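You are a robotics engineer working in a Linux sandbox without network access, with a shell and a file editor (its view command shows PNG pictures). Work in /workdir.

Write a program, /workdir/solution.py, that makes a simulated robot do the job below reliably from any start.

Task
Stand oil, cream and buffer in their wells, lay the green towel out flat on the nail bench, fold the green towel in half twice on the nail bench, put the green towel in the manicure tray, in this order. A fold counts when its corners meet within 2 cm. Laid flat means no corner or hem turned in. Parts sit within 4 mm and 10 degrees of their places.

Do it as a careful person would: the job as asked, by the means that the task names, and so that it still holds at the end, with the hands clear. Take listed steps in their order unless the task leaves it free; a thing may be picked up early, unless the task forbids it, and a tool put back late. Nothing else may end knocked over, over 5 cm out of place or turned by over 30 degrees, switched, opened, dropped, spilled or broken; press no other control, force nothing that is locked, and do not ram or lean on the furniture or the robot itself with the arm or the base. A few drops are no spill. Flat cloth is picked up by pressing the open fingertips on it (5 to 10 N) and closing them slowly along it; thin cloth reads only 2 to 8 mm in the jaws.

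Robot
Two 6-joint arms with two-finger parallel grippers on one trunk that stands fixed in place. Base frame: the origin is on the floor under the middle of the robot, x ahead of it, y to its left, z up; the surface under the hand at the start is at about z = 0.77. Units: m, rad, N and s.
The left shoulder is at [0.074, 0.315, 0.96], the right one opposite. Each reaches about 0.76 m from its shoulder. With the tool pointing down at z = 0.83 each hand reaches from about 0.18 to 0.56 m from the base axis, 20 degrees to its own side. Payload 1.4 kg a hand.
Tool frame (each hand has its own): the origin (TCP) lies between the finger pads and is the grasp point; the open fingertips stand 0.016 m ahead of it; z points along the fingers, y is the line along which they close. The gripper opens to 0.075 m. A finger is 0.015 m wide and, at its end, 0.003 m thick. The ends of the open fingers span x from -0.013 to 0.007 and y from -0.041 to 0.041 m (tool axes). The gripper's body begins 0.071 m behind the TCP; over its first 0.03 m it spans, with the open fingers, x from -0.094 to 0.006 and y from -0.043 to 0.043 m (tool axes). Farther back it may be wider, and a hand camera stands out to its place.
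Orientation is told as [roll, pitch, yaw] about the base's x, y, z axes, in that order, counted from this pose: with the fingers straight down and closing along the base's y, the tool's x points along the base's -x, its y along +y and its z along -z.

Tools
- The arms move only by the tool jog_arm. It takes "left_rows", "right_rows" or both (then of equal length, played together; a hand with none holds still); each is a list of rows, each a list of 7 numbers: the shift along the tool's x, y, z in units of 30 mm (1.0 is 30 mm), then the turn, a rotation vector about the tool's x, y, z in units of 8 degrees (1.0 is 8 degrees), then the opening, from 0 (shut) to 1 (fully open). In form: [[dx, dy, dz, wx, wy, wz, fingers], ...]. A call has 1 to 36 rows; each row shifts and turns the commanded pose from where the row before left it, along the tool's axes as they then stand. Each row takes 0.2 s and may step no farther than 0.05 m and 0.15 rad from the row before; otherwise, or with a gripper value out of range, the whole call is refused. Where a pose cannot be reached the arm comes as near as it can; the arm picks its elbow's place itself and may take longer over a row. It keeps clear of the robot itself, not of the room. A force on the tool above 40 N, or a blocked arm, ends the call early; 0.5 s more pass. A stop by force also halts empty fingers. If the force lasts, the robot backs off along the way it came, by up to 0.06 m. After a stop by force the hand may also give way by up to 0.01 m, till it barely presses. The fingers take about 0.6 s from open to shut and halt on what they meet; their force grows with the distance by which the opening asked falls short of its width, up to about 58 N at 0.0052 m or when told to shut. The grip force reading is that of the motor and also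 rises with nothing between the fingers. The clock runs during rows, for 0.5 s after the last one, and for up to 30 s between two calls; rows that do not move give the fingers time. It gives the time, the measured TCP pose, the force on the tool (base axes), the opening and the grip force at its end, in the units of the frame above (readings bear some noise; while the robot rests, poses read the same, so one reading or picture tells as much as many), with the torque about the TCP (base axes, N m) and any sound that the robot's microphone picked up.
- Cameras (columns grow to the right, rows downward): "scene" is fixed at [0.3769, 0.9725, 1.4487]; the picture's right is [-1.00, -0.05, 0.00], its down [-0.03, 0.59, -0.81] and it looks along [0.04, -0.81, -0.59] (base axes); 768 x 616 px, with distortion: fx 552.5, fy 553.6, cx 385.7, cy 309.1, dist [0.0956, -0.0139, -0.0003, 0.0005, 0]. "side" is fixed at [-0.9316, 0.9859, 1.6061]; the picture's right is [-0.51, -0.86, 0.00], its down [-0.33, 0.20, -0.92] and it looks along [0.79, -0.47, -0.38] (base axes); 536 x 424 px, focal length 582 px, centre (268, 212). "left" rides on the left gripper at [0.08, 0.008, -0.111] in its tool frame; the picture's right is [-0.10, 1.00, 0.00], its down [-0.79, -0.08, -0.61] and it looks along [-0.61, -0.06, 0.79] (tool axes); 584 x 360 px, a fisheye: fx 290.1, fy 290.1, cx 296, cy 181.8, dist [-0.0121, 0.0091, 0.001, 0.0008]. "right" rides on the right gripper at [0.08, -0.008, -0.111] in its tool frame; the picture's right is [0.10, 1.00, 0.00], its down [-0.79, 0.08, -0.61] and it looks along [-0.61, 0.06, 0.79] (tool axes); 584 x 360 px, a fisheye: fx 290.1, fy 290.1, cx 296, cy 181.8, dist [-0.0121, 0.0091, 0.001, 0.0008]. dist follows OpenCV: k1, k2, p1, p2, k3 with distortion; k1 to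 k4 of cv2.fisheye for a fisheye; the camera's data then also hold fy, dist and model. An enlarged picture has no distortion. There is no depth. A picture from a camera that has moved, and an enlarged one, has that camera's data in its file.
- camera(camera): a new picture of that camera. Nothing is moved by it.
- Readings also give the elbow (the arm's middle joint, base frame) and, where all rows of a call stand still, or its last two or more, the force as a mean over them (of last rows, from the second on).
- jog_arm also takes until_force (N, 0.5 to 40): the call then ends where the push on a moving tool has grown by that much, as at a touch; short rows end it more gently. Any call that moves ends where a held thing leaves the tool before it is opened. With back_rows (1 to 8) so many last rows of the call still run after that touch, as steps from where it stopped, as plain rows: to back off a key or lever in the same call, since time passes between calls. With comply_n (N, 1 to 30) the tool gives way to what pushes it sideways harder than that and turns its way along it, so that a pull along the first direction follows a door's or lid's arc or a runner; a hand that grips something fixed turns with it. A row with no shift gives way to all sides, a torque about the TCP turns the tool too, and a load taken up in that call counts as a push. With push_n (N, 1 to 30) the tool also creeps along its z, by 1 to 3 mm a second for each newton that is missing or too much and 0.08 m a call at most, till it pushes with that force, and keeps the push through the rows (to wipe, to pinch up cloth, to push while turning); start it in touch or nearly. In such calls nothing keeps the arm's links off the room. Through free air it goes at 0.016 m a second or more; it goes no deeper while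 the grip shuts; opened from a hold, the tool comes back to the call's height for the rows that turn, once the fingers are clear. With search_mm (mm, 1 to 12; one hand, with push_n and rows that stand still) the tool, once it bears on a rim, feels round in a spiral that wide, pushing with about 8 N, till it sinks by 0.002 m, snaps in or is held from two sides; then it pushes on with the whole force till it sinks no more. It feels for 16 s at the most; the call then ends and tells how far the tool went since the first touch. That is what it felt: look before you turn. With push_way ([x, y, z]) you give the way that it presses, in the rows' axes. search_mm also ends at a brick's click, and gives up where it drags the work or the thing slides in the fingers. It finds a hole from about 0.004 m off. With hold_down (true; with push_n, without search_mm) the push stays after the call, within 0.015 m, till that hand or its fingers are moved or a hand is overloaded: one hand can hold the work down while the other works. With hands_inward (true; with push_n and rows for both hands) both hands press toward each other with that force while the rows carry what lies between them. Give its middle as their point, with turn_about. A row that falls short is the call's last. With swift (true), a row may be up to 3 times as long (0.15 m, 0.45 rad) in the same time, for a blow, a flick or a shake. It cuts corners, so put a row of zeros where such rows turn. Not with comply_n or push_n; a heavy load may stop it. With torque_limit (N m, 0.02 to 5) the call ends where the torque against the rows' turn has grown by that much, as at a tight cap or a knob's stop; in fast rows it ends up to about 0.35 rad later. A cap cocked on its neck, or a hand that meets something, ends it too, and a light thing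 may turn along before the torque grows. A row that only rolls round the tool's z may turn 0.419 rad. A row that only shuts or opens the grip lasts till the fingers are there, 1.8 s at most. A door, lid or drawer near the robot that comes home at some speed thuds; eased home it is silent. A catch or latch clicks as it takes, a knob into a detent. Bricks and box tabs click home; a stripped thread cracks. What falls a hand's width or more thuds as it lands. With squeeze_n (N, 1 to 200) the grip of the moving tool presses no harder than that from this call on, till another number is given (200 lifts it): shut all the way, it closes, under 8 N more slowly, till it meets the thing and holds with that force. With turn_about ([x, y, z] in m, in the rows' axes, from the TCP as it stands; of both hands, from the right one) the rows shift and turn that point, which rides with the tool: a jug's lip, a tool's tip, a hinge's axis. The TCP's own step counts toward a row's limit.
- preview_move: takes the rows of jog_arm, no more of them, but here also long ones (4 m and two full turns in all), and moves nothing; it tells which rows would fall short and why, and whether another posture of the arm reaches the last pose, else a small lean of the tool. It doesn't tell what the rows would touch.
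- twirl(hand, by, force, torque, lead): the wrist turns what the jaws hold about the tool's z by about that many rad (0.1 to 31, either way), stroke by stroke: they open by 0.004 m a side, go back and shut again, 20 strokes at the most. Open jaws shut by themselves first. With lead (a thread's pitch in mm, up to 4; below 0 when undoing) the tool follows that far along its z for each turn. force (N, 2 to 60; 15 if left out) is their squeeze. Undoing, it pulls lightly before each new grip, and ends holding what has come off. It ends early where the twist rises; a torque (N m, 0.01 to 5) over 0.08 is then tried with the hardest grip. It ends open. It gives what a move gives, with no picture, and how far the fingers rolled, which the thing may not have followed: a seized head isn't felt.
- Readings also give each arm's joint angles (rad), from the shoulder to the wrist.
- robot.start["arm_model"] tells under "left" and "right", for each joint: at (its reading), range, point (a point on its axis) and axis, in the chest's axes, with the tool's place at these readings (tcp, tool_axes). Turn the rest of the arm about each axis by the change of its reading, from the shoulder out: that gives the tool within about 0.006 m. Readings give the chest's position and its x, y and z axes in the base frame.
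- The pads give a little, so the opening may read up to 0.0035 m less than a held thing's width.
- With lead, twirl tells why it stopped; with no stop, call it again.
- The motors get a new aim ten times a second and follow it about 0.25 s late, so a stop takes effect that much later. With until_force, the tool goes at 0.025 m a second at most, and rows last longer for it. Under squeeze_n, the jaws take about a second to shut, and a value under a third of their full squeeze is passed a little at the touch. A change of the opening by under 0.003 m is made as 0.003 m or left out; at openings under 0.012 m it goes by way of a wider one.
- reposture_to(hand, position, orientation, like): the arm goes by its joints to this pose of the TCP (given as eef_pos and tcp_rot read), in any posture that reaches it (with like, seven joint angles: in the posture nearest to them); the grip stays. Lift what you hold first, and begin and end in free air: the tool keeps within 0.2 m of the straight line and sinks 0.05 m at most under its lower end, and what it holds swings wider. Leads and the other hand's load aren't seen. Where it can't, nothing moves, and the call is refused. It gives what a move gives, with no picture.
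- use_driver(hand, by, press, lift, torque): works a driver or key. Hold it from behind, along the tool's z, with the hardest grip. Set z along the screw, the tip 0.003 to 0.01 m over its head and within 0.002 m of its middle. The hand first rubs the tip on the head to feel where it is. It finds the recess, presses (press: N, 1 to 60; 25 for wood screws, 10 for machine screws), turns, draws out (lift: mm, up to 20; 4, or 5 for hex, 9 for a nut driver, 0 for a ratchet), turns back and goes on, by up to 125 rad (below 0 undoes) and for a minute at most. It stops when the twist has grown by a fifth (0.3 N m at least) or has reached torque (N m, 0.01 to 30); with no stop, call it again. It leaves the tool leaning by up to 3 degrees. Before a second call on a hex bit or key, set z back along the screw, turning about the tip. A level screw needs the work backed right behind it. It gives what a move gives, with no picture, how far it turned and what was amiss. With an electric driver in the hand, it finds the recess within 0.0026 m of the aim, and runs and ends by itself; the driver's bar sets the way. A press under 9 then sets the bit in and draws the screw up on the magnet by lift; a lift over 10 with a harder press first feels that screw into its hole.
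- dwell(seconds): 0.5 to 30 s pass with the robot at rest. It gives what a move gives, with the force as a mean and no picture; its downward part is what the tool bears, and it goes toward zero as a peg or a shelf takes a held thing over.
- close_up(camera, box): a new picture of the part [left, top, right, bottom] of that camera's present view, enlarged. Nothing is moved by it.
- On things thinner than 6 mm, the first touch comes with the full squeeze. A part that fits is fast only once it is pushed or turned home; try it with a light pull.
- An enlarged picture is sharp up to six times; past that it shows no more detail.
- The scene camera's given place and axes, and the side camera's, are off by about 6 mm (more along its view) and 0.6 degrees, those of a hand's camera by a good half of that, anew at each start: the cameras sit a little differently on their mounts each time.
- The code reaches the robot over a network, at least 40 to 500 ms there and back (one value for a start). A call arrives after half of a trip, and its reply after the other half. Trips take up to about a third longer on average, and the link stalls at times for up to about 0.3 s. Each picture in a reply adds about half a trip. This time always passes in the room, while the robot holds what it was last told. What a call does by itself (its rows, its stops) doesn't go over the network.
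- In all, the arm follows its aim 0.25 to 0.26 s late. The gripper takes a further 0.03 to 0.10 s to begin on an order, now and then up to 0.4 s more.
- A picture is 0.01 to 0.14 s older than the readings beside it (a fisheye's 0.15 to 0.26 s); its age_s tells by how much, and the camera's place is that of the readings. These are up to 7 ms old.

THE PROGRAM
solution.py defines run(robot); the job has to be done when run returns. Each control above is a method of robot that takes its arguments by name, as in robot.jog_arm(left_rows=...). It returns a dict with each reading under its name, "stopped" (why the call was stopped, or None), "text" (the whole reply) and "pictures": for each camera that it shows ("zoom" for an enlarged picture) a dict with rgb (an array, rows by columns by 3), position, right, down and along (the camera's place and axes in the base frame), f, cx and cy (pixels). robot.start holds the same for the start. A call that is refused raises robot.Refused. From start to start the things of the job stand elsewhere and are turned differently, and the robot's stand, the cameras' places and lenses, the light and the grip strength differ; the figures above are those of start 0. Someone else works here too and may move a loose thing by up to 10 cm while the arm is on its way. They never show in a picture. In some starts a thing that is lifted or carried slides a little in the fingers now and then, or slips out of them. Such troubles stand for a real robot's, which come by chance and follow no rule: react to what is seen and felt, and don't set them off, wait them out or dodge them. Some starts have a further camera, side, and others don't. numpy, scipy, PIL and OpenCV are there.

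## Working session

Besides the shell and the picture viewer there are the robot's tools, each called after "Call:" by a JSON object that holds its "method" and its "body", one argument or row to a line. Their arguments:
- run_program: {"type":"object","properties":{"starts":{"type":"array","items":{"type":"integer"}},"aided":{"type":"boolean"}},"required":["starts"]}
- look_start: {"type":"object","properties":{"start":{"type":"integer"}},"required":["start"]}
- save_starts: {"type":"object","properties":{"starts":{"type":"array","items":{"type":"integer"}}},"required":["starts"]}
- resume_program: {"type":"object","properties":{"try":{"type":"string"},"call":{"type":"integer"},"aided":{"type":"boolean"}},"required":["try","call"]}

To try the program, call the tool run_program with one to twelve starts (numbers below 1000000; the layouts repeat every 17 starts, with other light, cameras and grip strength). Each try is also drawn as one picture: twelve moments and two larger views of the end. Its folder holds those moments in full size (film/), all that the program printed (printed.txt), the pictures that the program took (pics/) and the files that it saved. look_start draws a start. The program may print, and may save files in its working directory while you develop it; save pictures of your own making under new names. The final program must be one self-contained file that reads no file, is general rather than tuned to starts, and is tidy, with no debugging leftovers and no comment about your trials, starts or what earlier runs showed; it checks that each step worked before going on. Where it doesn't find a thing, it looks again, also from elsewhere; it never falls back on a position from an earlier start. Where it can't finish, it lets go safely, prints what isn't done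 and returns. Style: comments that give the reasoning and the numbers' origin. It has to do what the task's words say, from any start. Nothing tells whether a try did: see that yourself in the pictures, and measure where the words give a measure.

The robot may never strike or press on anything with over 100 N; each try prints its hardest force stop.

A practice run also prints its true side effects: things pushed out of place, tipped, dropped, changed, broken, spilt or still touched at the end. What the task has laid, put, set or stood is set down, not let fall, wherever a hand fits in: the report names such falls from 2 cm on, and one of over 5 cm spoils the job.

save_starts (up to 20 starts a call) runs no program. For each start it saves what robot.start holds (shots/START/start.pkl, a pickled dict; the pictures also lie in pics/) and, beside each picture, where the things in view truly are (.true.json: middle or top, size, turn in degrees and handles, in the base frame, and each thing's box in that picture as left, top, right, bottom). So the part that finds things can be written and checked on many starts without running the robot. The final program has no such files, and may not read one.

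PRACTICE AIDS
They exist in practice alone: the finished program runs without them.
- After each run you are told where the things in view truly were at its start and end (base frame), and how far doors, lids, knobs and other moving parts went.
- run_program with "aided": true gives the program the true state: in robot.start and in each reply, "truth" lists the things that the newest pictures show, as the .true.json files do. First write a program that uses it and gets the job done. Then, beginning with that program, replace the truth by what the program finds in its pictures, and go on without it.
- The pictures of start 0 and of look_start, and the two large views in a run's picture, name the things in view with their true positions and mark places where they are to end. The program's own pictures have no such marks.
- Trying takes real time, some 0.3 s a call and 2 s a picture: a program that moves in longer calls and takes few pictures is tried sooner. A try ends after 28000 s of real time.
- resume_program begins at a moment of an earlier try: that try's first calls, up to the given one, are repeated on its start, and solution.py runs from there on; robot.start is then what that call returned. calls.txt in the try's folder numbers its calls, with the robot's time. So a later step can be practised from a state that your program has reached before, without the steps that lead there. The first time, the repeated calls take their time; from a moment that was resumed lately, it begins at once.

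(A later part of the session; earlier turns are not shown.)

```bash
cd /workdir && cat src/g_items.py src/h_cloth.py src/i_pinch.py src/x_dev.py
```

```text
# ------------------------------------------------------------------------------------ oil, cream and buffer

def tint(view, colour):
    """An image that is above zero on one colour. Thresholds lie halfway to the nearest other colour in the tray."""
    r, g, b = np.moveaxis(blurred(view.rgb, 0.8) + 8, -1, 0)
    images = {"pink": lambda: np.minimum((r - g) / (r + g) - 0.08, 1.5 * (b - g) / (b + g) + 0.02),
              "teal": lambda: np.minimum(b, g) / r / 4 - 0.38,
              "amber": lambda: np.minimum((r - g) / (r + g) - 0.24, (g - b) / (g + b) - 0.1),
              "white": lambda: np.minimum((b - r) / (b + r) + 0.12, 0.1 - abs(r - g) / (r + g))}
    return np.where(view.hidden(), np.nan, 2 * np.clip(images[colour](), -0.3, 0.3)).astype(np.float32)


def prism(radius, low, high, sides=20):
    angles = (np.arange(sides) + 0.5) * 2 * np.pi / sides
    return np.array([at(radius * way(a), z) for a in angles for z in (low, high)])


class Item:
    """A thing that goes into a well. Its parts are convex shapes of one colour, measured in enlarged pictures."""

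    def __init__(self, name, width, height, parts, square=False):
        self.name, self.width, self.height, self.parts, self.square = name, width, height, parts, square
        self.foot, self.yaw = None, 0.0

    def solid(self):
        if self.square:
            return Solid(self.foot, self.foot[2] + self.height, [self.width / 2] * 2, self.yaw)
        return Solid(self.foot, self.foot[2] + self.height, radius=self.width / 2)

    def search(self, view, tray, bench):
        """The foot at which the parts cover most of their colours: in the tray, or on the bench round it."""
        xy = Plan((bench.edge, tray.p[1] - 0.26), (bench.edge + 0.32, tray.p[1] + 0.26), 0.004).xy.reshape(-1, 2)
        feet = np.c_[xy, np.where(np.all(abs(tray.to_own(xy)) < tray.HALF, 1), tray.FLOOR, BENCH_Z)]
        cover = 1.0
        for colour, shape in self.parts:
            middle = shape.mean(0)
            inner = shape[::3] if len(shape) > 8 else shape
            inner = middle + np.vstack([(inner - middle) * share for share in (0.75, 0.4)])
            seen = sample(tint(view, colour), view.project(feet[:, None] + inner), np.nan)
            cover = cover * (0.1 + np.clip(np.nan_to_num(seen) * 10, 0, 1).mean(1))
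        return feet[np.argmax(cover)]

    def fit(self, view, foot, yaw):
        """Slide and turn the upright shape till its outline fits the picture: foot, yaw and the share that fits."""
        images = [tint(view, colour) for colour, _ in self.parts]
        pixel = dist(view.p, foot) / view.f[0]
        for reach in np.maximum(np.array([0.006, 0.004, 0.002, 0.0012]) / pixel, 2):
            own, found, normals, weights = [], [], [], []
            for image, (_, shape) in zip(images, self.parts):
                uv = view.project(foot + shape @ rot_z(yaw).T)
                hull = cv2.convexHull(uv.astype(np.float32), returnPoints=False)[:, 0]
                for i, j in zip(hull, np.roll(hull, -1)):
                    count = max(int(dist(uv[i], uv[j]) * pixel / 0.002), 1)
                    points = shape[i] + ((np.arange(count) + 0.5) / count)[:, None] * (shape[j] - shape[i])
                    normal = np.tile(way(heading(uv[j] - uv[i]) + np.pi / 2), (count, 1))
                    edge, weight = match_edges(image, view.project(foot + points @ rot_z(yaw).T), normal, reach)
                    for store, values in zip((own, found, normals, weights), (points, edge, normal, weight)):
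                        store.extend(values)
            own, found, normals, weights = map(np.array, (own, found, normals, weights))

            def misses(x):
                uv = view.project(foot + at(x, 0) + own @ rot_z(yaw + self.square * x[2] / 0.015).T)
                return np.r_[weights * np.sum((uv - found) * normals, 1) * pixel, 0.05 * x]

            fit = least_squares(misses, np.zeros(3), loss="cauchy", f_scale=0.25 * reach * pixel, max_nfev=10)
            foot, yaw = foot + at(fit.x, 0), yaw + self.square * fit.x[2] / 0.015
        return foot, yaw, np.mean((weights > 0.3) & (abs(fit.fun[:-3]) < weights * max(0.0008, pixel)))

    def locate(self, view, tray, bench, near=None):
        """Find the item standing upright in a picture, near a place or anywhere. Returns whether it was found."""
        foot = self.search(view, tray, bench) if near is None else near
        yaws = self.yaw + np.radians([0, 22, 45, 67] if self.square else [0])
        foot, yaw, share = max((self.fit(view, foot, yaw) for yaw in yaws), key=lambda fit: fit[2])
        self.share = share  #DEV
        if share > 0.42:
            self.foot, self.yaw = foot, yaw
        return share > 0.42


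def items():
    return [Item("oil", 0.030, 0.082, [("amber", prism(0.0148, 0.001, 0.047)), ("white", prism(0.0063, 0.066, 0.081))]),
            Item("cream", 0.047, 0.046, [("teal", prism(0.0233, 0.035, 0.0455))]),
            Item("buffer", 0.025, 0.090, [("pink", prism(0.0172, 0.0003, 0.0897, 4))], square=True)]


# -------------------------------------------------------------------------------------- seeing the towel

LONG, SHORT = 0.40, 0.27    # the towel's sides, measured in pictures of it lying flat
CLOTH_Z = BENCH_Z + 0.003   # the top of one layer


def greenness(view):
    """Above zero on the towel. Its green exceeds its red by 6 to 25 %; on wood, white and grey it does not."""
    r, g, b = np.moveaxis(blurred(view.rgb, 0.8), -1, 0)
    return np.minimum((g - r) / (g + r + 20), (g - b) / (g + b + 20) + 0.02) - 0.02


class Cloth:
    """The towel's outline from above, as far as some pictures show it."""

    plan = Plan((0.12, -0.72), (0.9, 0.66), 0.0015)

    def __init__(self, views, z=CLOTH_Z):
        # Each spot is taken from the nearest camera that sees it.
        nearest, green = np.full(self.plan.shape, np.inf), np.full(self.plan.shape, np.nan)
        for view in views:
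            image = self.plan.draw(view, np.where(view.hidden(), np.float32("nan"), greenness(view)), z, np.nan)
            away = np.where(np.isnan(image), np.inf, np.linalg.norm(self.plan.xy - view.p[:2], axis=-1))
            green, nearest = np.where(away < nearest, image, green), np.minimum(away, nearest)
        self.views, self.z, self.unseen = views, z, np.isnan(green)
        green = ndimage.binary_opening(green > 0, iterations=1)
        # A finger may cut the towel in two in the picture, so pieces count as one across narrow hidden strips.
        near = ndimage.distance_transform_edt(~green) < 0.03 / self.plan.step
        labels, count = ndimage.label(green | (near & self.unseen))
        sizes = np.bincount(labels[green], minlength=count + 1)
        self.mask = ndimage.binary_fill_holes(green & (labels == np.argmax(sizes)))
        self.area = self.mask.sum() * self.plan.step ** 2
        self.inside = ndimage.distance_transform_edt(self.mask) * self.plan.step
        bare = ndimage.binary_dilation(~self.mask & ~self.unseen, iterations=2)
        self.outline = self.plan.xy[self.mask & bare & (self.inside < 1.1 * self.plan.step)]

    def extreme(self, direction, near=None, within=1.0):
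        """The outline's farthest point in a direction, of those within some distance of a place."""
        points = self.outline
        if near is not None:
            points = points[np.linalg.norm(points - near, axis=1) < within]
        if len(points) < 20:
            raise Lost("the towel is not where it was expected")
        reach = points @ unit(direction)
        return points[reach > reach.max() - 0.001].mean(0)

    def rectangle(self):
        """The corners of the least rectangle round the towel: near left, near right, far right, far left."""
        if len(self.outline) < 20:
            raise Lost("the towel is not in sight")
        box = cv2.boxPoints(cv2.minAreaRect((self.outline * 1000).astype(np.float32))) / 1000
        box = box[np.argsort([heading(c - box.mean(0)) for c in box])]
        return np.roll(box, -np.argmax(box @ [-1, 1]), axis=0)

    def shortfall(self, corners):
        """How far the bare bench reaches into a rectangle, at the worst place."""
        depth = np.full(self.plan.shape, np.inf)
        for a, b in zip(corners, np.roll(corners, -1, axis=0)):
            depth = np.minimum(depth, (self.plan.xy - a) @ way(heading(b - a) + np.pi / 2))
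        return depth[~self.mask & ~self.unseen].max()

    def hem(self, start, direction):
        """How sharp a line, as a hem lying on the towel makes one, runs from a place in about this direction."""
        shade = np.log(blurred(self.views[0].rgb[..., 1], 0.6) + 10)
        along, across = np.arange(0.015, 0.09, 0.0015)[:, None, None], np.arange(-0.012, 0.012, 0.001)[:, None]
        best = 0.0
        for angle in heading(direction) + np.radians(np.arange(-16, 17, 1.5)):
            xy = start + along * way(angle) + across * way(angle + np.pi / 2)
            patch = sample(shade, self.views[0].project(np.dstack([xy, np.full(xy.shape[:2], self.z + 0.002)])))
            patch[self.plan.value(self.inside, xy) < 0.004] = np.nan
            ridge = 2 * patch[:, 3:-3] - patch[:, :-6] - patch[:, 6:]
            best = max(best, abs(np.median(np.nan_to_num(ridge), axis=0)).max())
        return best


# ------------------------------------------------------------------------------------- handling the towel

class Hands:
    """The moves that the work on the towel is made of. Places are those of the fingertips."""

    EMPTY = 0.0012      # shut on nothing the jaws read 0; each layer of towel adds 1.8 mm
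    MOST_LEAN = 0.75    # rad: with the tips on the bench, more lean would bring the camera within 2 cm of it
    PRESS = 0.014       # the arm gives about 2 mm to a newton, so this much lag is the 5 to 10 N a pinch needs
    OPENING = 0.048     # the towel is too stiff to buckle between fingers much closer than this

    def __init__(self, rig, bench):
        self.rig, self.bench = rig, bench
        self.holding = {}   # for each arm that holds the towel: how much of its length the pinch has taken up

    @staticmethod
    def pose(tip, R):
        return np.asarray(tip) - R @ TIP, R

    def survey(self, places, z=CLOTH_Z, yaw=None):
        """Look at a place on the bench with each of these arms, from 0.3 m above it."""
        goals = {}
        for arm, xy in places.items():
            turn = arm.outward(xy) if yaw is None else yaw
            for lean, ahead in itertools.product(np.arange(0, 1.0, 0.05), (0.36, 0.2)):
                R = aim(turn, lean)
                # Up to 0.55 rad ahead of the fingers' own line, nothing of the hand is in the camera's way.
                p = at(xy[:2] - way(turn) * 0.3 * np.tan(lean + ahead), BENCH_Z + 0.3) - R @ [0.08, 0, -0.111]
                if arm.room(p, R) > 0.02:
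                    arm.grip, goals[arm] = 1.0, (p, R)
                    break
            else:
                raise Lost("the %s hand cannot look there" % arm.name)
        self.rig.travel(goals, rest=2)
        return Cloth([self.rig.look(arm) for arm in goals], z)

    def grasp(self, arm, cloth, point, opening, yaws, margin=0.007):
        """The place and axes for a pinch as near to a point as both fingertips still stand on the towel."""
        around = point + Plan((-0.06, -0.06), (0.06, 0.06), 0.001).xy.reshape(-1, 2)
        best = None
        for rank, yaw in enumerate(yaws):
            tips = [around + k * way(yaw + np.pi / 2) * (opening / 2 + 0.002) for k in (-1, 0, 1)]
            inside = np.min([np.minimum(cloth.plan.value(cloth.inside, xy), xy[:, 0] - self.bench.edge - 0.004)
                             for xy in tips], 0)
            far = np.linalg.norm(around - point, axis=1) + (inside < margin)
            xy = around[np.argmin(far)]
            leans = [arm.least_lean(at(xy, z), yaw, most=self.MOST_LEAN) for z in (BENCH_Z, BENCH_Z + 0.08)]
            if far.min() < 1 and None not in leans:
                cost = far.min() + 0.02 * max(leans) + 0.002 * rank
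                if best is None or cost < best[0]:
                    best = cost, xy, aim(yaw, max(leans))
        if best is None:
            raise Lost("the %s hand finds no pinch there" % arm.name)
        return best[1:]

    def pinch(self, cloth, wanted):
        """Pinch up the towel at corners.

        wanted gives for each arm the corner, the way it points, the way the towel will be stretched from it, and
        the yaws to choose from, best first.
        """
        rig = self.rig
        for attempt in range(3):
            opening = self.OPENING + 0.01 * attempt
            todo = {arm: want for arm, want in wanted.items() if arm not in self.holding}
            above = {}
            for arm, (corner, _, _, yaws) in todo.items():
                xy, R = self.grasp(arm, cloth, corner, opening, yaws)
                arm.grip, above[arm] = opening / 0.075, self.pose(at(xy, BENCH_Z + 0.06), R)
            rig.travel(above, height=0 if attempt else 0.93, rest=2)
            plans, taken = {}, {}
            for arm, (corner, pointing, chord, yaws) in todo.items():
                near = Cloth([rig.look(arm)])
                corner = near.extreme(pointing, corner, 0.06)
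                xy, R = self.grasp(arm, near, corner, opening, yaws)
                # The finger on the towel's side stays put and the other one sweeps the corner toward it.
                sweep = R[:2, 1] * np.dot(R[:2, 1], chord) * opening / 2
                plans[arm], taken[arm] = (xy, R, sweep * SWEEP), np.dot(xy + sweep - corner, chord)
                log(' corner', arm.name, mm(corner), 'true off', mm(off_corner(corner)), 'pinch off', mm(xy - corner), 'taken', mm(taken[arm]))
            self.holding.update({arm: taken[arm] for arm in self.take(plans)})
            if all(arm in self.holding for arm in wanted):
                return
        raise Lost("the towel does not come up in the fingers")

    def take(self, plans, press=PRESS, z=CLOTH_Z):
        """Press the open fingertips on the towel, shut them slowly and lift a little. Returns the arms that hold it.

        plans gives for each arm the place, the tool's axes, and how far the hand moves while it shuts.
        """
        rig = self.rig
        poses = lambda height: {arm: self.pose(at(xy, z + height), R) for arm, (xy, R, _) in plans.items()}
        rig.move(poses(0.015), speed=0.12)
        rig.settle(poses(0.015), 0.003, 2)
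        self.press(poses(0), press)
        for a in plans: log(' press', a.name, mm(a.tip() - at(plans[a][0], BENCH_Z)), a.force, 'lean %.0f yaw %.0f open %.0f' % (np.degrees(a.lean()), np.degrees(a.yaw()), a.gap * 1000))
        commands, grips = {}, {}
        for arm, (_, _, sweep) in plans.items():
            p, R = arm.pose()
            step = arm.solve(p + at(sweep, 0), R) - arm.q
            commands[arm] = [arm.command + step * t for t in np.linspace(0, 1, 13)[1:]]
            grips[arm] = np.linspace(arm.grip, 0.05, 13)[1:]
        rig.play(commands, grips) if SWEEP else rig.fingers({arm: 0.0 for arm in plans}, rows=6)
        for _ in range(3):
            if not rig.fingers({arm: 0.0 for arm in plans}):
                break
        for a in plans: log(' shut', a.name, mm(a.tip() - at(plans[a][0], BENCH_Z)), mm(a.gap), snap(rig, 'shut', a))
        rig.move({arm: self.pose(arm.tip() + [0, 0, 0.03], R) for arm, (_, R, _) in plans.items()}, speed=0.1)
        log(' took', [(a.name, mm(a.gap)) for a in plans], tw())
        return [arm for arm in plans if arm.gap > self.EMPTY]

    def press(self, poses, lag):
        """Go down until each tool trails its command by this much, wherever the surface turns out to be."""
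        paths = {arm: [arm.solve(p + [0, 0, z], R) for z in np.linspace(0.011, -lag, 6)] for arm, (p, R) in poses.items()}
        self.rig.follow(paths, free=False)
        depth = {arm: lag for arm in poses}
        for _ in range(3):
            more = {}
            for arm, (p, R) in poses.items():
                missing = lag - (arm.pose()[0][2] - (p[2] - depth[arm]))
                if missing > 0.003:
                    step = arm.solve(p - [0, 0, depth[arm] + missing], R) - arm.solve(p - [0, 0, depth[arm]], R)
                    more[arm], depth[arm] = [arm.command + step] * 2, depth[arm] + missing
            if not more or self.rig.play(more):
                return

    def carry(self, routes, speed=0.2, rest=1):
        """Move the fingertips through places, each given with the yaw wanted there (None: the arm's own line)."""
        goals = {}
        for arm, route in routes.items():
            goals[arm], p0, yaw0, lean0 = [], arm.tip(), arm.yaw(), arm.lean()
            for leg, (p1, yaw1) in enumerate(route):
                yaw1 = yaw0 + wrap((arm.outward(p1) if yaw1 is None else yaw1) - yaw0)
                for t in np.linspace(0, 1, 7)[1:]:
                    tip = p0 + t * (np.asarray(p1) - p0)
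                    R = arm.tool_at(tip, yaw0 + t * (yaw1 - yaw0), lean0 * (1 - t) * (leg == 0))
                    goals[arm].append(self.pose(tip, R))
                p0, yaw0 = np.asarray(p1), yaw1
        stopped = self.rig.move(goals, speed=speed, rest=rest)
        if any(arm.gap < self.EMPTY for arm in self.holding):
            raise Lost("the towel slipped from the fingers")
        if stopped:
            raise Lost("a move with the towel was stopped")

    def sweep(self, length, stations, speed=0.15, rest=1):
        """Carry a hem or chord of this length, stretched across between the hands, through places (u, h)."""
        shift = (self.holding[self.rig.right] - self.holding[self.rig.left]) / 2
        half = (length - sum(self.holding.values())) / 2
        self.carry({arm: [(self.bench.place(u, shift + arm.side * half, h), 0.0) for u, h in stations]
                    for arm in self.rig.arms}, speed, rest)

    def release(self, *arms):
        """Open the fingers, the inner one staying where it is, and lift them clear."""
        rig, commands, grips = self.rig, {}, {}
        for arm in arms:
            p, R = arm.pose()
            step = arm.solve(p + R[:, 1] * R[1, 1] * arm.side * self.OPENING / 2, R) - arm.q
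            commands[arm] = arm.lead([arm.q + step * t for t in np.linspace(0, 1, 6)[1:]])
            grips[arm] = np.linspace(0, self.OPENING / 0.075, 6)[1:]
            self.holding.pop(arm, None)
        if not rig.play(commands, grips) is None:
            rig.fingers({arm: self.OPENING / 0.075 for arm in arms})
        rig.move({arm: rig.raised(arm, *arm.pose(), arm.pose()[0][2] + 0.06) for arm in arms}, speed=0.15)

    def put_down(self):
        """Lower whatever is still held onto the middle of the bench and let go."""
        self.holding = {arm: 0.0 for arm in self.rig.arms if self.EMPTY < arm.gap < 0.03 and arm.grip < 0.1}
        arms = list(self.holding)
        if len(arms) == 1:
            self.rig.park(self.rig.other(arms[0]))
        try:
            if arms:
                self.carry({arm: [(self.bench.place(0.14, 0.12 * arm.side, 0.03), None)] for arm in arms})
        except Lost:
            pass    # it is being let go anyway
        if arms:
            self.release(*arms)

# ---- development only
import pickle, time, os
np.set_printoptions(precision=4,suppress=True,linewidth=200)
RIG=[None]; LOG=[]; T0=time.time(); D=np.radians
def log(*a):
    r=RIG[0]
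    with open('log.txt','a') as f: print('%6.1f %4d #%d'%(r.reply.get('time',0) if r else 0,time.time()-T0,r.robot.n if r else 0),*a,file=f)
def mm(v): return np.round(np.asarray(v)*1000,1)
def true(name,rig=None):
    for t in (rig or RIG[0]).robot.truth:
        if t['name']==name and 'top' not in t: return t
def keep(name,obj): pickle.dump(obj,open(name+'.pkl','wb'))
def cal_state(rig): return [(a.offset,a.shift,a.mount_turn,a.mount_shift) for a in rig.arms],rig.scene_turn,rig.scene_shift
def set_cal(rig,st):
    for a,s in zip(rig.arms,st[0]): a.offset,a.shift,a.mount_turn,a.mount_shift=s
    rig.scene_turn,rig.scene_shift=st[1:]
class Rec:
    """counts calls, keeps the truth and the readings"""
    def __init__(s,robot,start=None,n=0):
        s.r=robot; s.start=start or robot.start; s.n=n; s.Refused=robot.Refused; s.truth=robot.start.get('truth',[]); s.rows=[]
    def __getattr__(s,name):
        f=getattr(s.r,name)
        def call(**k):
            r=f(**k); s.n+=1
            if r.get('truth'):
                new={(t['name'],'top' in t) for t in r['truth']}
                s.truth=list(r['truth'])+[t for t in s.truth if (t['name'],'top' in t) not in new]
            return r
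        return call
def sid(robot):
    p=np.array(robot.start['pictures']['scene']['position']); return '%s'%('_'.join('%.4f'%v for v in p))
def checkpoint(rig,tag,**extra):
    st={k:v for k,v in rig.robot.start.items()}
    keep('ck_'+tag,dict(start=st,n=rig.robot.n,cal=cal_state(rig),cmd=[(a.command,a.grip) for a in rig.arms],**extra)); log('checkpoint',tag)
def resumed(robot,path):
    d=pickle.load(open(path,'rb')); rig=RIG[0]=Rig(Rec(robot,d['start'],d['n'])); set_cal(rig,d['cal'])
    now=robot.start if 'left_eef_pos' in robot.start else rig.robot.dwell(seconds=0.5)
    rig.take(now)
    for a,c in zip(rig.arms,d['cmd']):
        a.command,a.grip=c if c[0] is not None else (a.q+a.SAG,c[1])
    return rig,d
def variant(name):
    k=0
    while True:
        try: os.close(os.open('/workdir/cache/var_%s_%d'%(name,k),os.O_CREAT|os.O_EXCL)); return k
        except FileExistsError: k+=1
def dev_setup(rig):
    """calibrate, or take it from the cache of this very start (development only)"""
    key='/workdir/cache/c_%s.pkl'%sid(rig.robot)
    if os.path.exists(key):
        st,tp,ty,bd,fence=pickle.load(open(key,'rb')); set_cal(rig,st); log('cached'); tray=Tray(tp[:2],ty)
        bench=Bench.__new__(Bench); bench.__dict__.update(bd)
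        for a in rig.arms: a.fence=fence
    else:
        tray,views=calibrate(rig); bench=Bench(views,tray)
        for a in rig.arms: a.fence[1]=bench.mirror_end
        pickle.dump((cal_state(rig),tray.p,tray.yaw,bench.__dict__,rig.left.fence),open(key,'wb'))
    T=true('manicure tray'); top=[t for t in rig.robot.truth if t['name']=='nail bench']
    if T and top:
        turn=wrap(tray.yaw-D(T['yaw'])); GAUGE[:]=[rot_z(turn),tray.p-rot_z(turn)@at(T['centre'][:2],tray.p[2])]
        top=gauge(top[0]['top'])
        log('bench edge',mm(bench.edge-top[0]+0.215),'middle',mm(bench.middle-top[1]),'mirror',mm(bench.mirror_end-top[1]-0.26),'gauge %.1f'%np.degrees(turn))
    return tray,bench
GAUGE=[np.eye(3),np.zeros(3)]
def gauge(p): return np.asarray(p)@GAUGE[0].T+GAUGE[1]
def off_corner(xy): return np.linalg.norm(corners()[:,:2]-xy,axis=1).min() if true('green towel') else -1
_look=Rig.look
def look(self,arm=None,at_points=None):
    import sys
    return keepview(_look(self,arm,at_points),TAG.pop() if TAG else sys._getframe(1).f_code.co_name.strip('<>'))
Rig.look=look; TAG=[]
def corners(rig=None): return gauge(true('green towel',rig)['own_corners'])
def tw():
    t=true('green towel')
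    return (str(np.round(corners()*1000-[0,0,770]).astype(int).tolist())+' open %.2f top %.3f'%(t['lies_open'],t['top_z'])+str({k:v for k,v in t.items() if k not in('name','centre','corners','top_z','own_corners','lies_open')} or '')) if t else ''
def keepview(v,tag):
    rig=RIG[0]; LOG.append(0)
    pickle.dump(dict(tag=tag,cam=v.arm.name if v.arm else 'scene',pic=v.picture,p=v.p,R=v.R,towel=true('green towel'),poses=[a.pose() for a in rig.arms],gaps=[a.gap for a in rig.arms],gauge=list(GAUGE)),open('s%03d_%s.pkl'%(len(LOG),tag),'wb')); return v
def snap(rig,tag,arm=None,pts=None):
    if SNAP: TAG.append(tag); rig.look(arm,pts)
    return ''
SNAP=True
def resume_any(robot,n,call=0):
    st=pickle.load(open('/workdir/shots/%d/start.pkl'%n,'rb')); rig=RIG[0]=Rig(Rec(robot,st,call)); rig.tray,rig.bench=dev_setup(rig)
    rig.take(rig.robot.dwell(seconds=0.5))
    for a in rig.arms: a.command=a.q+a.SAG; a.grip=0.0 if a.gap<0.016 else min(a.gap/0.075,1)
    return rig
```

```bash
cd /workdir && cat /tmp/j_old.py; cat lg.py sv.py rv.py fake.py showsn.py; cat tools.py; cat t_items.py
```

```text
class Spreader:
    """Lays the towel out flat.

    Whatever it hangs from, its lowest point is a true corner, and when it is then drawn down onto the bench that
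    corner trails, flat and free. So each lay hands over a corner to pinch for the next.
    """

    def __init__(self, hands):
        self.hands, self.rig, self.bench = hands, hands.rig, hands.bench

    @staticmethod
    def any_yaw(arm, xy):
        return arm.outward(xy) + np.radians([0, 15, -15, 30, -30, 45, -45, 60, -60])

    def overview(self):
        self.rig.park()
        box = [self.bench.place(u, v, 0) for u in (-0.05, 0.42) for v in (-0.5, 0.3)]
        return Cloth([keepview(self.rig.look(None, box), 'over')])

    def grab(self):
        """Take the heap anywhere, with the right hand."""
        arm = self.rig.right
        cloth = self.hands.survey(arm, self.overview().outline.mean(0))
        deep = cloth.plan.xy[cloth.inside > min(0.035, 0.9 * cloth.inside.max())]
        xy = deep[np.argmin(np.linalg.norm(deep - self.bench.place(0.08, -0.1, 0)[:2], axis=1))]
        xy, R = self.hands.grasp(arm, cloth, xy, 0.05, self.any_yaw(arm, xy))
        arm.grip = 0.05 / 0.075
        self.rig.travel({arm: self.hands.pose(at(xy, BENCH_Z + 0.07), R)}, height=0.9)
        self.hands.take({arm: (xy, R)}, 0.004)
        if arm not in self.hands.holding:
            raise Lost("the towel does not come up in the fingers")

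    def drag(self):
        """Hang the towel from the right hand and draw it down to the right, so that its lowest corner trails."""
        arm, place = self.rig.right, self.bench.place
        self.hands.carry({arm: [(arm.tip() + [0, 0, 0.12], arm.yaw()), (place(0.15, 0.14, 0.49), None)]}, 0.25, rest=3)
        log(' hung', mm(arm.gap), tw())
        self.hands.carry({arm: [(place(0.10, -0.36, 0.02), None)]})
        log(' dragged', tw())

    def take_tail(self, arm):
        start = self.bench.place(0.10, -0.36, 0)[:2]
        direction = unit(self.bench.place(0.15, 0.14, 0)[:2] - start)
        cloth = self.hands.survey(arm, start + direction * (0.33 if arm is self.rig.right else 0.44))
        tail = cloth.extreme(direction)
        if tail is None:
            raise Lost("the towel is not in sight")
        self.hands.pinch(cloth, {arm: (tail, direction, self.any_yaw(arm, tail))})

    def lay_outward(self, depth, most):
        """With the towel stretched between the hands, draw it down away from the robot: its lower end trails."""
        hands, place, arms = self.hands, self.bench.place, self.rig.arms
        half = min(hands.width(), most - 0.06) / 2
        hands.carry({arm: [(arm.tip() + [0, 0, 0.06], arm.yaw()), (place(0.08, arm.side * half, depth + 0.03), -0.3 * arm.side)]
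                     for arm in arms})
        half = hands.stretch(most) / 2
        log(' stretched', mm(2 * half), tw())
        if SNAP: snap(self.rig, 'hang', None, [place(a, b, c) for a in (-.05, .2) for b in (-.25, .25) for c in (0, .3)])
        hands.carry({arm: [(place(0.0, arm.side * half, depth + 0.02), -0.3 * arm.side),
                           (place(0.12, arm.side * half, depth - 0.09), -0.3 * arm.side),
                           (place(0.22, arm.side * min(half, 0.18), 0.035), -0.3 * arm.side)] for arm in arms}, 0.15)
        log(' laid out', tw())

    def open_up(self):
        hands, (left, right) = self.hands, self.rig.arms
        self.grab()
        self.drag()
        hands.release(right)
        self.take_tail(right)
        self.drag()
        self.take_tail(left)
        self.lay_outward(0.22, 0.45)
        hands.release(right)
        expected = self.bench.place(0.04, -0.09, 0)[:2]
        cloth = hands.survey(right, expected + [0.03, 0])
        direction = np.array([-1.0, -0.2])
        corner = cloth.extreme(direction, expected - [0, 0.04], 0.13)
        if corner is None:
            raise Lost("the towel is not in sight")
        hands.pinch(cloth, {right: (corner, direction, self.any_yaw(right, corner))})
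        self.lay_outward(SHORT - 0.01, 0.37)
        hands.release(left, right)
        log('opened', tw())

    def take_near_hem(self, cloth):
        wanted = {}
        for arm in self.rig.arms:
            direction = np.array([-1.0, 0.7 * arm.side])
            corner = cloth.extreme(direction)
            wanted[arm] = corner, direction, np.radians([-45, -30, -15, 0]) * arm.side
        self.hands.pinch(cloth, wanted)

    def lay_flat(self, cloth):
        hands, place, arms = self.hands, self.bench.place, self.rig.arms
        self.take_near_hem(cloth)
        half = hands.width() / 2
        yaws = {arm: arm.yaw() for arm in arms}
        hands.carry({arm: [(place(0.1, arm.side * half, SHORT + 0.02), yaws[arm])] for arm in arms})
        half = hands.stretch(0.37) / 2
        hands.carry({arm: [(place(0.31, arm.side * half, SHORT + 0.005), yaws[arm])] for arm in arms}, 0.15, rest=4)
        log(' hangs', mm(2 * half), tw())
        hands.carry({arm: [(place(0.10, arm.side * half, 0.06), yaws[arm]), (place(0.035, arm.side * half, 0.012), yaws[arm])] for arm in arms}, 0.12)
        log(' down', [mm(a.tip()) for a in arms], tw())
        hands.release(*arms)
        log('flat', tw())
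import sys,re,glob
def short(l):
    l=re.sub(r'np\.(float|int)64\((.*?)\)',r'\2',l.rstrip()); l=re.sub(r'array\((.*?)\)',r'\1',l)
    if not FULL: l=re.sub(r'\[\[.*?\]\] ','',l)
    l=re.sub(r' +',' ',l); return l
FULL='-f' in sys.argv
a=[x for x in sys.argv[1:] if x!='-f']
pat=a[2] if len(a)>2 else '.'
for s in a[1].split(','):
  for f in sorted(glob.glob('runs/%s_start%s/log.txt'%(a[0],s))):
    print('==',f[5:-8])
    for l in open(f):
        if re.search(pat,l): l=short(l).split(' ',3 if l[0]==' ' else 2); print(l[1] if l[0]=='' else l[0],l[-1][:170])
import glob,pickle,numpy as np,cv2
from tools import *
import solution as S
def load(f):
    d=pickle.load(open(f,'rb')); v=S.View(d['pic']); v.p,v.R=d['p'],d['R']; v.hands=list(zip(d['poses'],d['gaps'])); v.d=d; return v
def top(v,low=(0.22,-0.42),high=(0.75,0.35),step=0.0015):
    plan=S.Plan(low,high,step); return plan,plan.draw(v,np.where(v.hidden()[...,None],0,v.rgb).astype(np.uint8),0.773)
"""views of a run, placed with its calibration"""
import glob,pickle,numpy as np,json
from tools import *
import solution as S
class Rb: pass
def views(run,n,limit=99,cal=None):
    r=Rb(); r.start=start(n); rig=S.Rig(r)
    st,tp,ty=cal or pickle.load(open('cache/%s.pkl'%S.sid(r),'rb')); S.set_cal(rig,st)
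    rel={}
    for a in rig.arms:
        v=S.View(r.start['pictures'][a.name]); p,R=a.reading; rel[a.name]=(R.T@(v.p-p),R.T@v.R)
    out=[]
    for f in sorted(glob.glob(f'runs/{run}/pics/*.png'))[:limit]:
        try: pic=loadpic(f)
        except Exception as e: continue
        v=S.View(pic); name=f[:-4].split('_')[-1]; arm={'left':rig.left,'right':rig.right}.get(name)
        if arm:
            R=v.R@rel[name][1].T; p=v.p-R@rel[name][0]; arm.reading=(p,R); arm.q=arm.chain.solve(p,R)
        v=rig.placed(v,arm); v.name=f.split('/')[-1]; v.hands=[(arm.pose(),0.075)] if arm else []; out.append(v)
    return rig,S.Tray(tp[:2],ty),out
"""A stand-in robot for dry runs: ideal kinematics, no physics. Pictures show a fixed green polygon."""
import sys, pickle, json, numpy as np, cv2, os
from scipy.spatial.transform import Rotation
import solution as S
class Fake:
    class Refused(Exception): pass
    def __init__(s,i,poly=None):
        s.start=pickle.load(open(f'/workdir/shots/{i}/start.pkl','rb'))
        s.truth=json.load(open(f'/workdir/shots/{i}/pics/000_scene.true.json'))['things']; s.start['truth']=s.truth
        s.arms={n:S.Arm(n,s.start) for n in S.HANDS}; s.cmd={n:a.reading for n,a in s.arms.items()}
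        s.pose=dict(s.cmd); s.gap={n:0.075 for n in S.HANDS}; s.t=0; s.poly=poly; s.rel={}; s.trace=[]
        for n in S.HANDS:
            v=S.View(s.start['pictures'][n]); p,R=s.cmd[n]; s.rel[n]=(R.T@(v.p-p),R.T@v.R)
    def reply(s,**k):
        r=dict(stopped=None,time=s.t,truth=s.truth,**k)
        for n,(p,R) in s.pose.items():
            ch=s.arms[n].chain; q=ch.solve(p,R); a=np.zeros(7); a[ch.USED]=(q-ch.zero)*ch.sign
            r.update({n+'_eef_pos':list(p),n+'_tcp_rot':list(Rotation.from_matrix(R@S.DOWN.T).as_euler('xyz')),n+'_joint angles':list(a),n+'_opening':s.gap[n],n+'_contact_force':[0,0,0],n+'_moment':[0,0,0]})
        return r
    def jog_arm(s,**k):
        for n in S.HANDS:
            rows=k.get(n+'_rows')
            if not rows: continue
            assert len(rows)<=36
            ch=s.arms[n].chain; q=ch.solve(*s.pose[n])
            for r in rows:
                p,R=s.cmd[n]; assert np.linalg.norm(r[:3])*0.03<=0.05 and np.linalg.norm(r[3:6])*np.radians(8)<=0.15 and 0<=r[6]<=1,r
                s.cmd[n]=(p+R@np.array(r[:3])*0.03,R@S.rot_vec(np.radians(8)*np.array(r[3:6])))
                c=ch.solve(*s.cmd[n])-S.Arm.SAG; q=np.clip(q,c-S.Arm.PLAY,c+S.Arm.PLAY)
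                p,R=ch.pose(q); p[2]+=max(0,0.773-(p+R@S.TIP)[2]); s.pose[n]=(p,R); s.gap[n]=max(0.0035,r[6]*0.075); s.trace.append((n,p,R,s.gap[n]))
        s.t+=0.2*max(len(k.get(n+'_rows') or []) for n in S.HANDS)+0.7
        return s.reply()
    def dwell(s,seconds): s.t+=seconds; return s.reply()
    def shot(s,n):
        pic=dict(s.start['pictures'][n])
        if n!='scene':
            p,R=s.pose[n]; pic['position']=p+R@s.rel[n][0]; pic['right'],pic['down'],pic['along']=(R@s.rel[n][1]).T
        v=S.View(pic); im=np.empty_like(v.rgb); im[:]=(200,150,90)
        P=np.concatenate([np.linspace(a,b,30) for a,b in zip(s.poly,np.roll(s.poly,-1,0))]); 
        cv2.fillPoly(im,[(np.clip(v.project(np.c_[P,np.full(len(P),0.773)]),-3e3,3e3)*16).astype(np.int32)],(80,130,80),cv2.LINE_AA,4); pic['rgb']=im; return pic
    def camera(s,camera): return dict(pictures={camera:s.shot(camera)},truth=s.truth)
    def close_up(s,camera,box): return dict(pictures={'zoom':s.shot(camera)},truth=s.truth)
def go(i,fn=None):
    os.makedirs('/tmp/fk',exist_ok=True); os.chdir('/tmp/fk'); os.system('rm -f /tmp/fk/*')
    f=Fake(i); b=[t for t in f.truth if t['name']=='nail bench'][0]['top']; tr=[t for t in f.truth if t['name']=='manicure tray'][0]
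    e=b[0]-0.215; m=min((tr['centre'][1]-0.145+b[1]-0.26)/2,b[1]-0.02)
    f.poly=np.array([[e+0.02,m-0.2],[e+0.29,m-0.2],[e+0.29,m+0.2],[e+0.02,m+0.2]])
    S.dev_calibrate=lambda rig:S.Tray(tr['centre'][:2],np.radians(tr['yaw']))
    S.keepview=lambda v,t:v
    (fn or S.run)(f); return f
if __name__=='__main__':
    for i in map(int,sys.argv[1:]): print('start',i); f=go(i); print(' time',f.t)
import sys,glob,pickle,cv2,numpy as np
from tools import *
def sheet(run,pat='*',cols=5,size=(400,330),name='sheet.png'):
    ims=[]
    for f in sorted(glob.glob(f'runs/{run}/s[0-9]*_{pat}.pkl')):
        d=pickle.load(open(f,'rb')); im=d['pic']['rgb']
        s=min(size[0]/im.shape[1],size[1]/im.shape[0]); im=cv2.resize(im,None,fx=s,fy=s,interpolation=cv2.INTER_AREA).copy()
        cv2.putText(im,f.split('/')[-1][:-4],(4,14),0,0.5,(255,255,0),1); ims.append(im)
    save(grid(ims,cols),name)
if __name__=='__main__': sheet(sys.argv[1],*(sys.argv[2:3]))
import json, pickle, numpy as np, cv2, glob, os
from PIL import Image
def loadpic(path):
    d=json.load(open(path[:-4]+'.json'))
    d={k:(np.array(v) if isinstance(v,list) else v) for k,v in d.items()}
    d['rgb']=np.array(Image.open(path).convert('RGB'))
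    return d
def start(i): return pickle.load(open(f'/workdir/shots/{i}/start.pkl','rb'))
def truth(i):
    t=json.load(open(f'/workdir/shots/{i}/pics/000_scene.true.json'))['things']
    return tdict(t)
def tdict(t):
    o={}
    for th in t:
        o[th['name']+('_top' if 'top' in th else '')]=th
    return o
def proj(p,X):
    X=np.asarray(X,float); sh=X.shape[:-1]; X=X.reshape(-1,3)
    R=np.array([p['right'],p['down'],p['along']]); c=(X-p['position'])@R.T
    m=p.get('model'); 
    if m=='fisheye':
        r=np.hypot(c[:,0],c[:,1]); th=np.arctan2(r,c[:,2]); k=p['dist']
        td=th*(1+k[0]*th**2+k[1]*th**4+k[2]*th**6+k[3]*th**8); x=c[:,0]/r*td; y=c[:,1]/r*td
    else:
        x=c[:,0]/c[:,2]; y=c[:,1]/c[:,2]
        if m=='radial':
            k=p['dist']; r2=x*x+y*y; g=1+k[0]*r2+k[1]*r2**2+k[4]*r2**3
            x,y=x*g+2*k[2]*x*y+k[3]*(r2+2*x*x), y*g+k[2]*(r2+2*y*y)+2*k[3]*x*y
    return np.stack([p['f']*x+p['cx'],p.get('fy',p['f'])*y+p['cy']],-1).reshape(sh+(2,))
def rectify(p,x0,x1,y0,y1,z,res):
    # picture as seen from the robot: up = +x, left = +y
    xs=np.arange(x1,x0,-res); ys=np.arange(y1,y0,-res)
    X,Y=np.meshgrid(xs,ys,indexing='ij')
    uv=proj(p,np.stack([X,Y,np.full_like(X,z)],-1)).astype(np.float32)
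    return cv2.remap(p['rgb'],uv[...,0],uv[...,1],cv2.INTER_LINEAR)
def save(im,name): Image.fromarray(im).save('/workdir/v/'+name)
def grid(ims,cols,size=None):
    if size: ims=[cv2.resize(i,size,interpolation=cv2.INTER_AREA) for i in ims]
    h=max(i.shape[0] for i in ims); w=max(i.shape[1] for i in ims)
    rows=(len(ims)+cols-1)//cols
    W=np.zeros((rows*h,cols*w,3),np.uint8)
    for k,i in enumerate(ims): W[(k//cols)*h:(k//cols)*h+i.shape[0],(k%cols)*w:(k%cols)*w+i.shape[1]]=i
    return W
from rv import *
import time
ims=[]; E={}
for n in (0,1,3,10,11,14):
    rig,tray,V=views('009_start%d'%n,n,12); T=truth(n); B=S.Bench(V[4:12],tray); t=T['manicure tray']
    turn=S.wrap(tray.yaw-np.radians(t['yaw'])); G=lambda c:tray.p[:2]+S.rot_z(turn)[:2,:2]@(np.array(c[:2])-t['centre'][:2])
    for v in V[5:9]:
        if v.arm is None: S.fit_camera(v,tray)
        im=cv2.resize(v.rgb,None,fx=3,fy=3,interpolation=cv2.INTER_CUBIC); row=[]; UV=[]
        for it,k in zip(S.items(),('cuticle oil','hand cream','nail buffer')):
            ok=it.locate(v,tray,B); c=G(T[k]['centre'])
            row.append('%s %.2f %s %s'%(it.name,it.share,np.round((it.foot[:2]-c)*1e3,1) if ok else '-','%.1f'%np.degrees(S.wrap(it.yaw-turn-np.radians(T[k]['yaw']),np.pi/2)) if it.square and ok else ''))
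            for _,sh in it.parts:
                uv=v.project((it.foot if ok else S.at(c,0.776))+sh@S.rot_z(it.yaw).T)*3+1; UV+=list(uv); cv2.polylines(im,[cv2.convexHull(uv.astype(np.int32))],True,(0,255,0) if ok else (255,0,0),1)
        print(n,v.name[4:-4],' | '.join(row))
        UV=np.array(UV); c=(UV.min(0)+UV.max(0))/2; h=np.ptp(UV,axis=0).max()*0.55
        if v.arm is None: ims.append(cv2.warpAffine(im,np.array([[300/h,0,300-c[0]*300/h],[0,300/h,250-c[1]*300/h]]),(600,500),flags=cv2.INTER_AREA))
save(grid(ims,3),'a.png')
```

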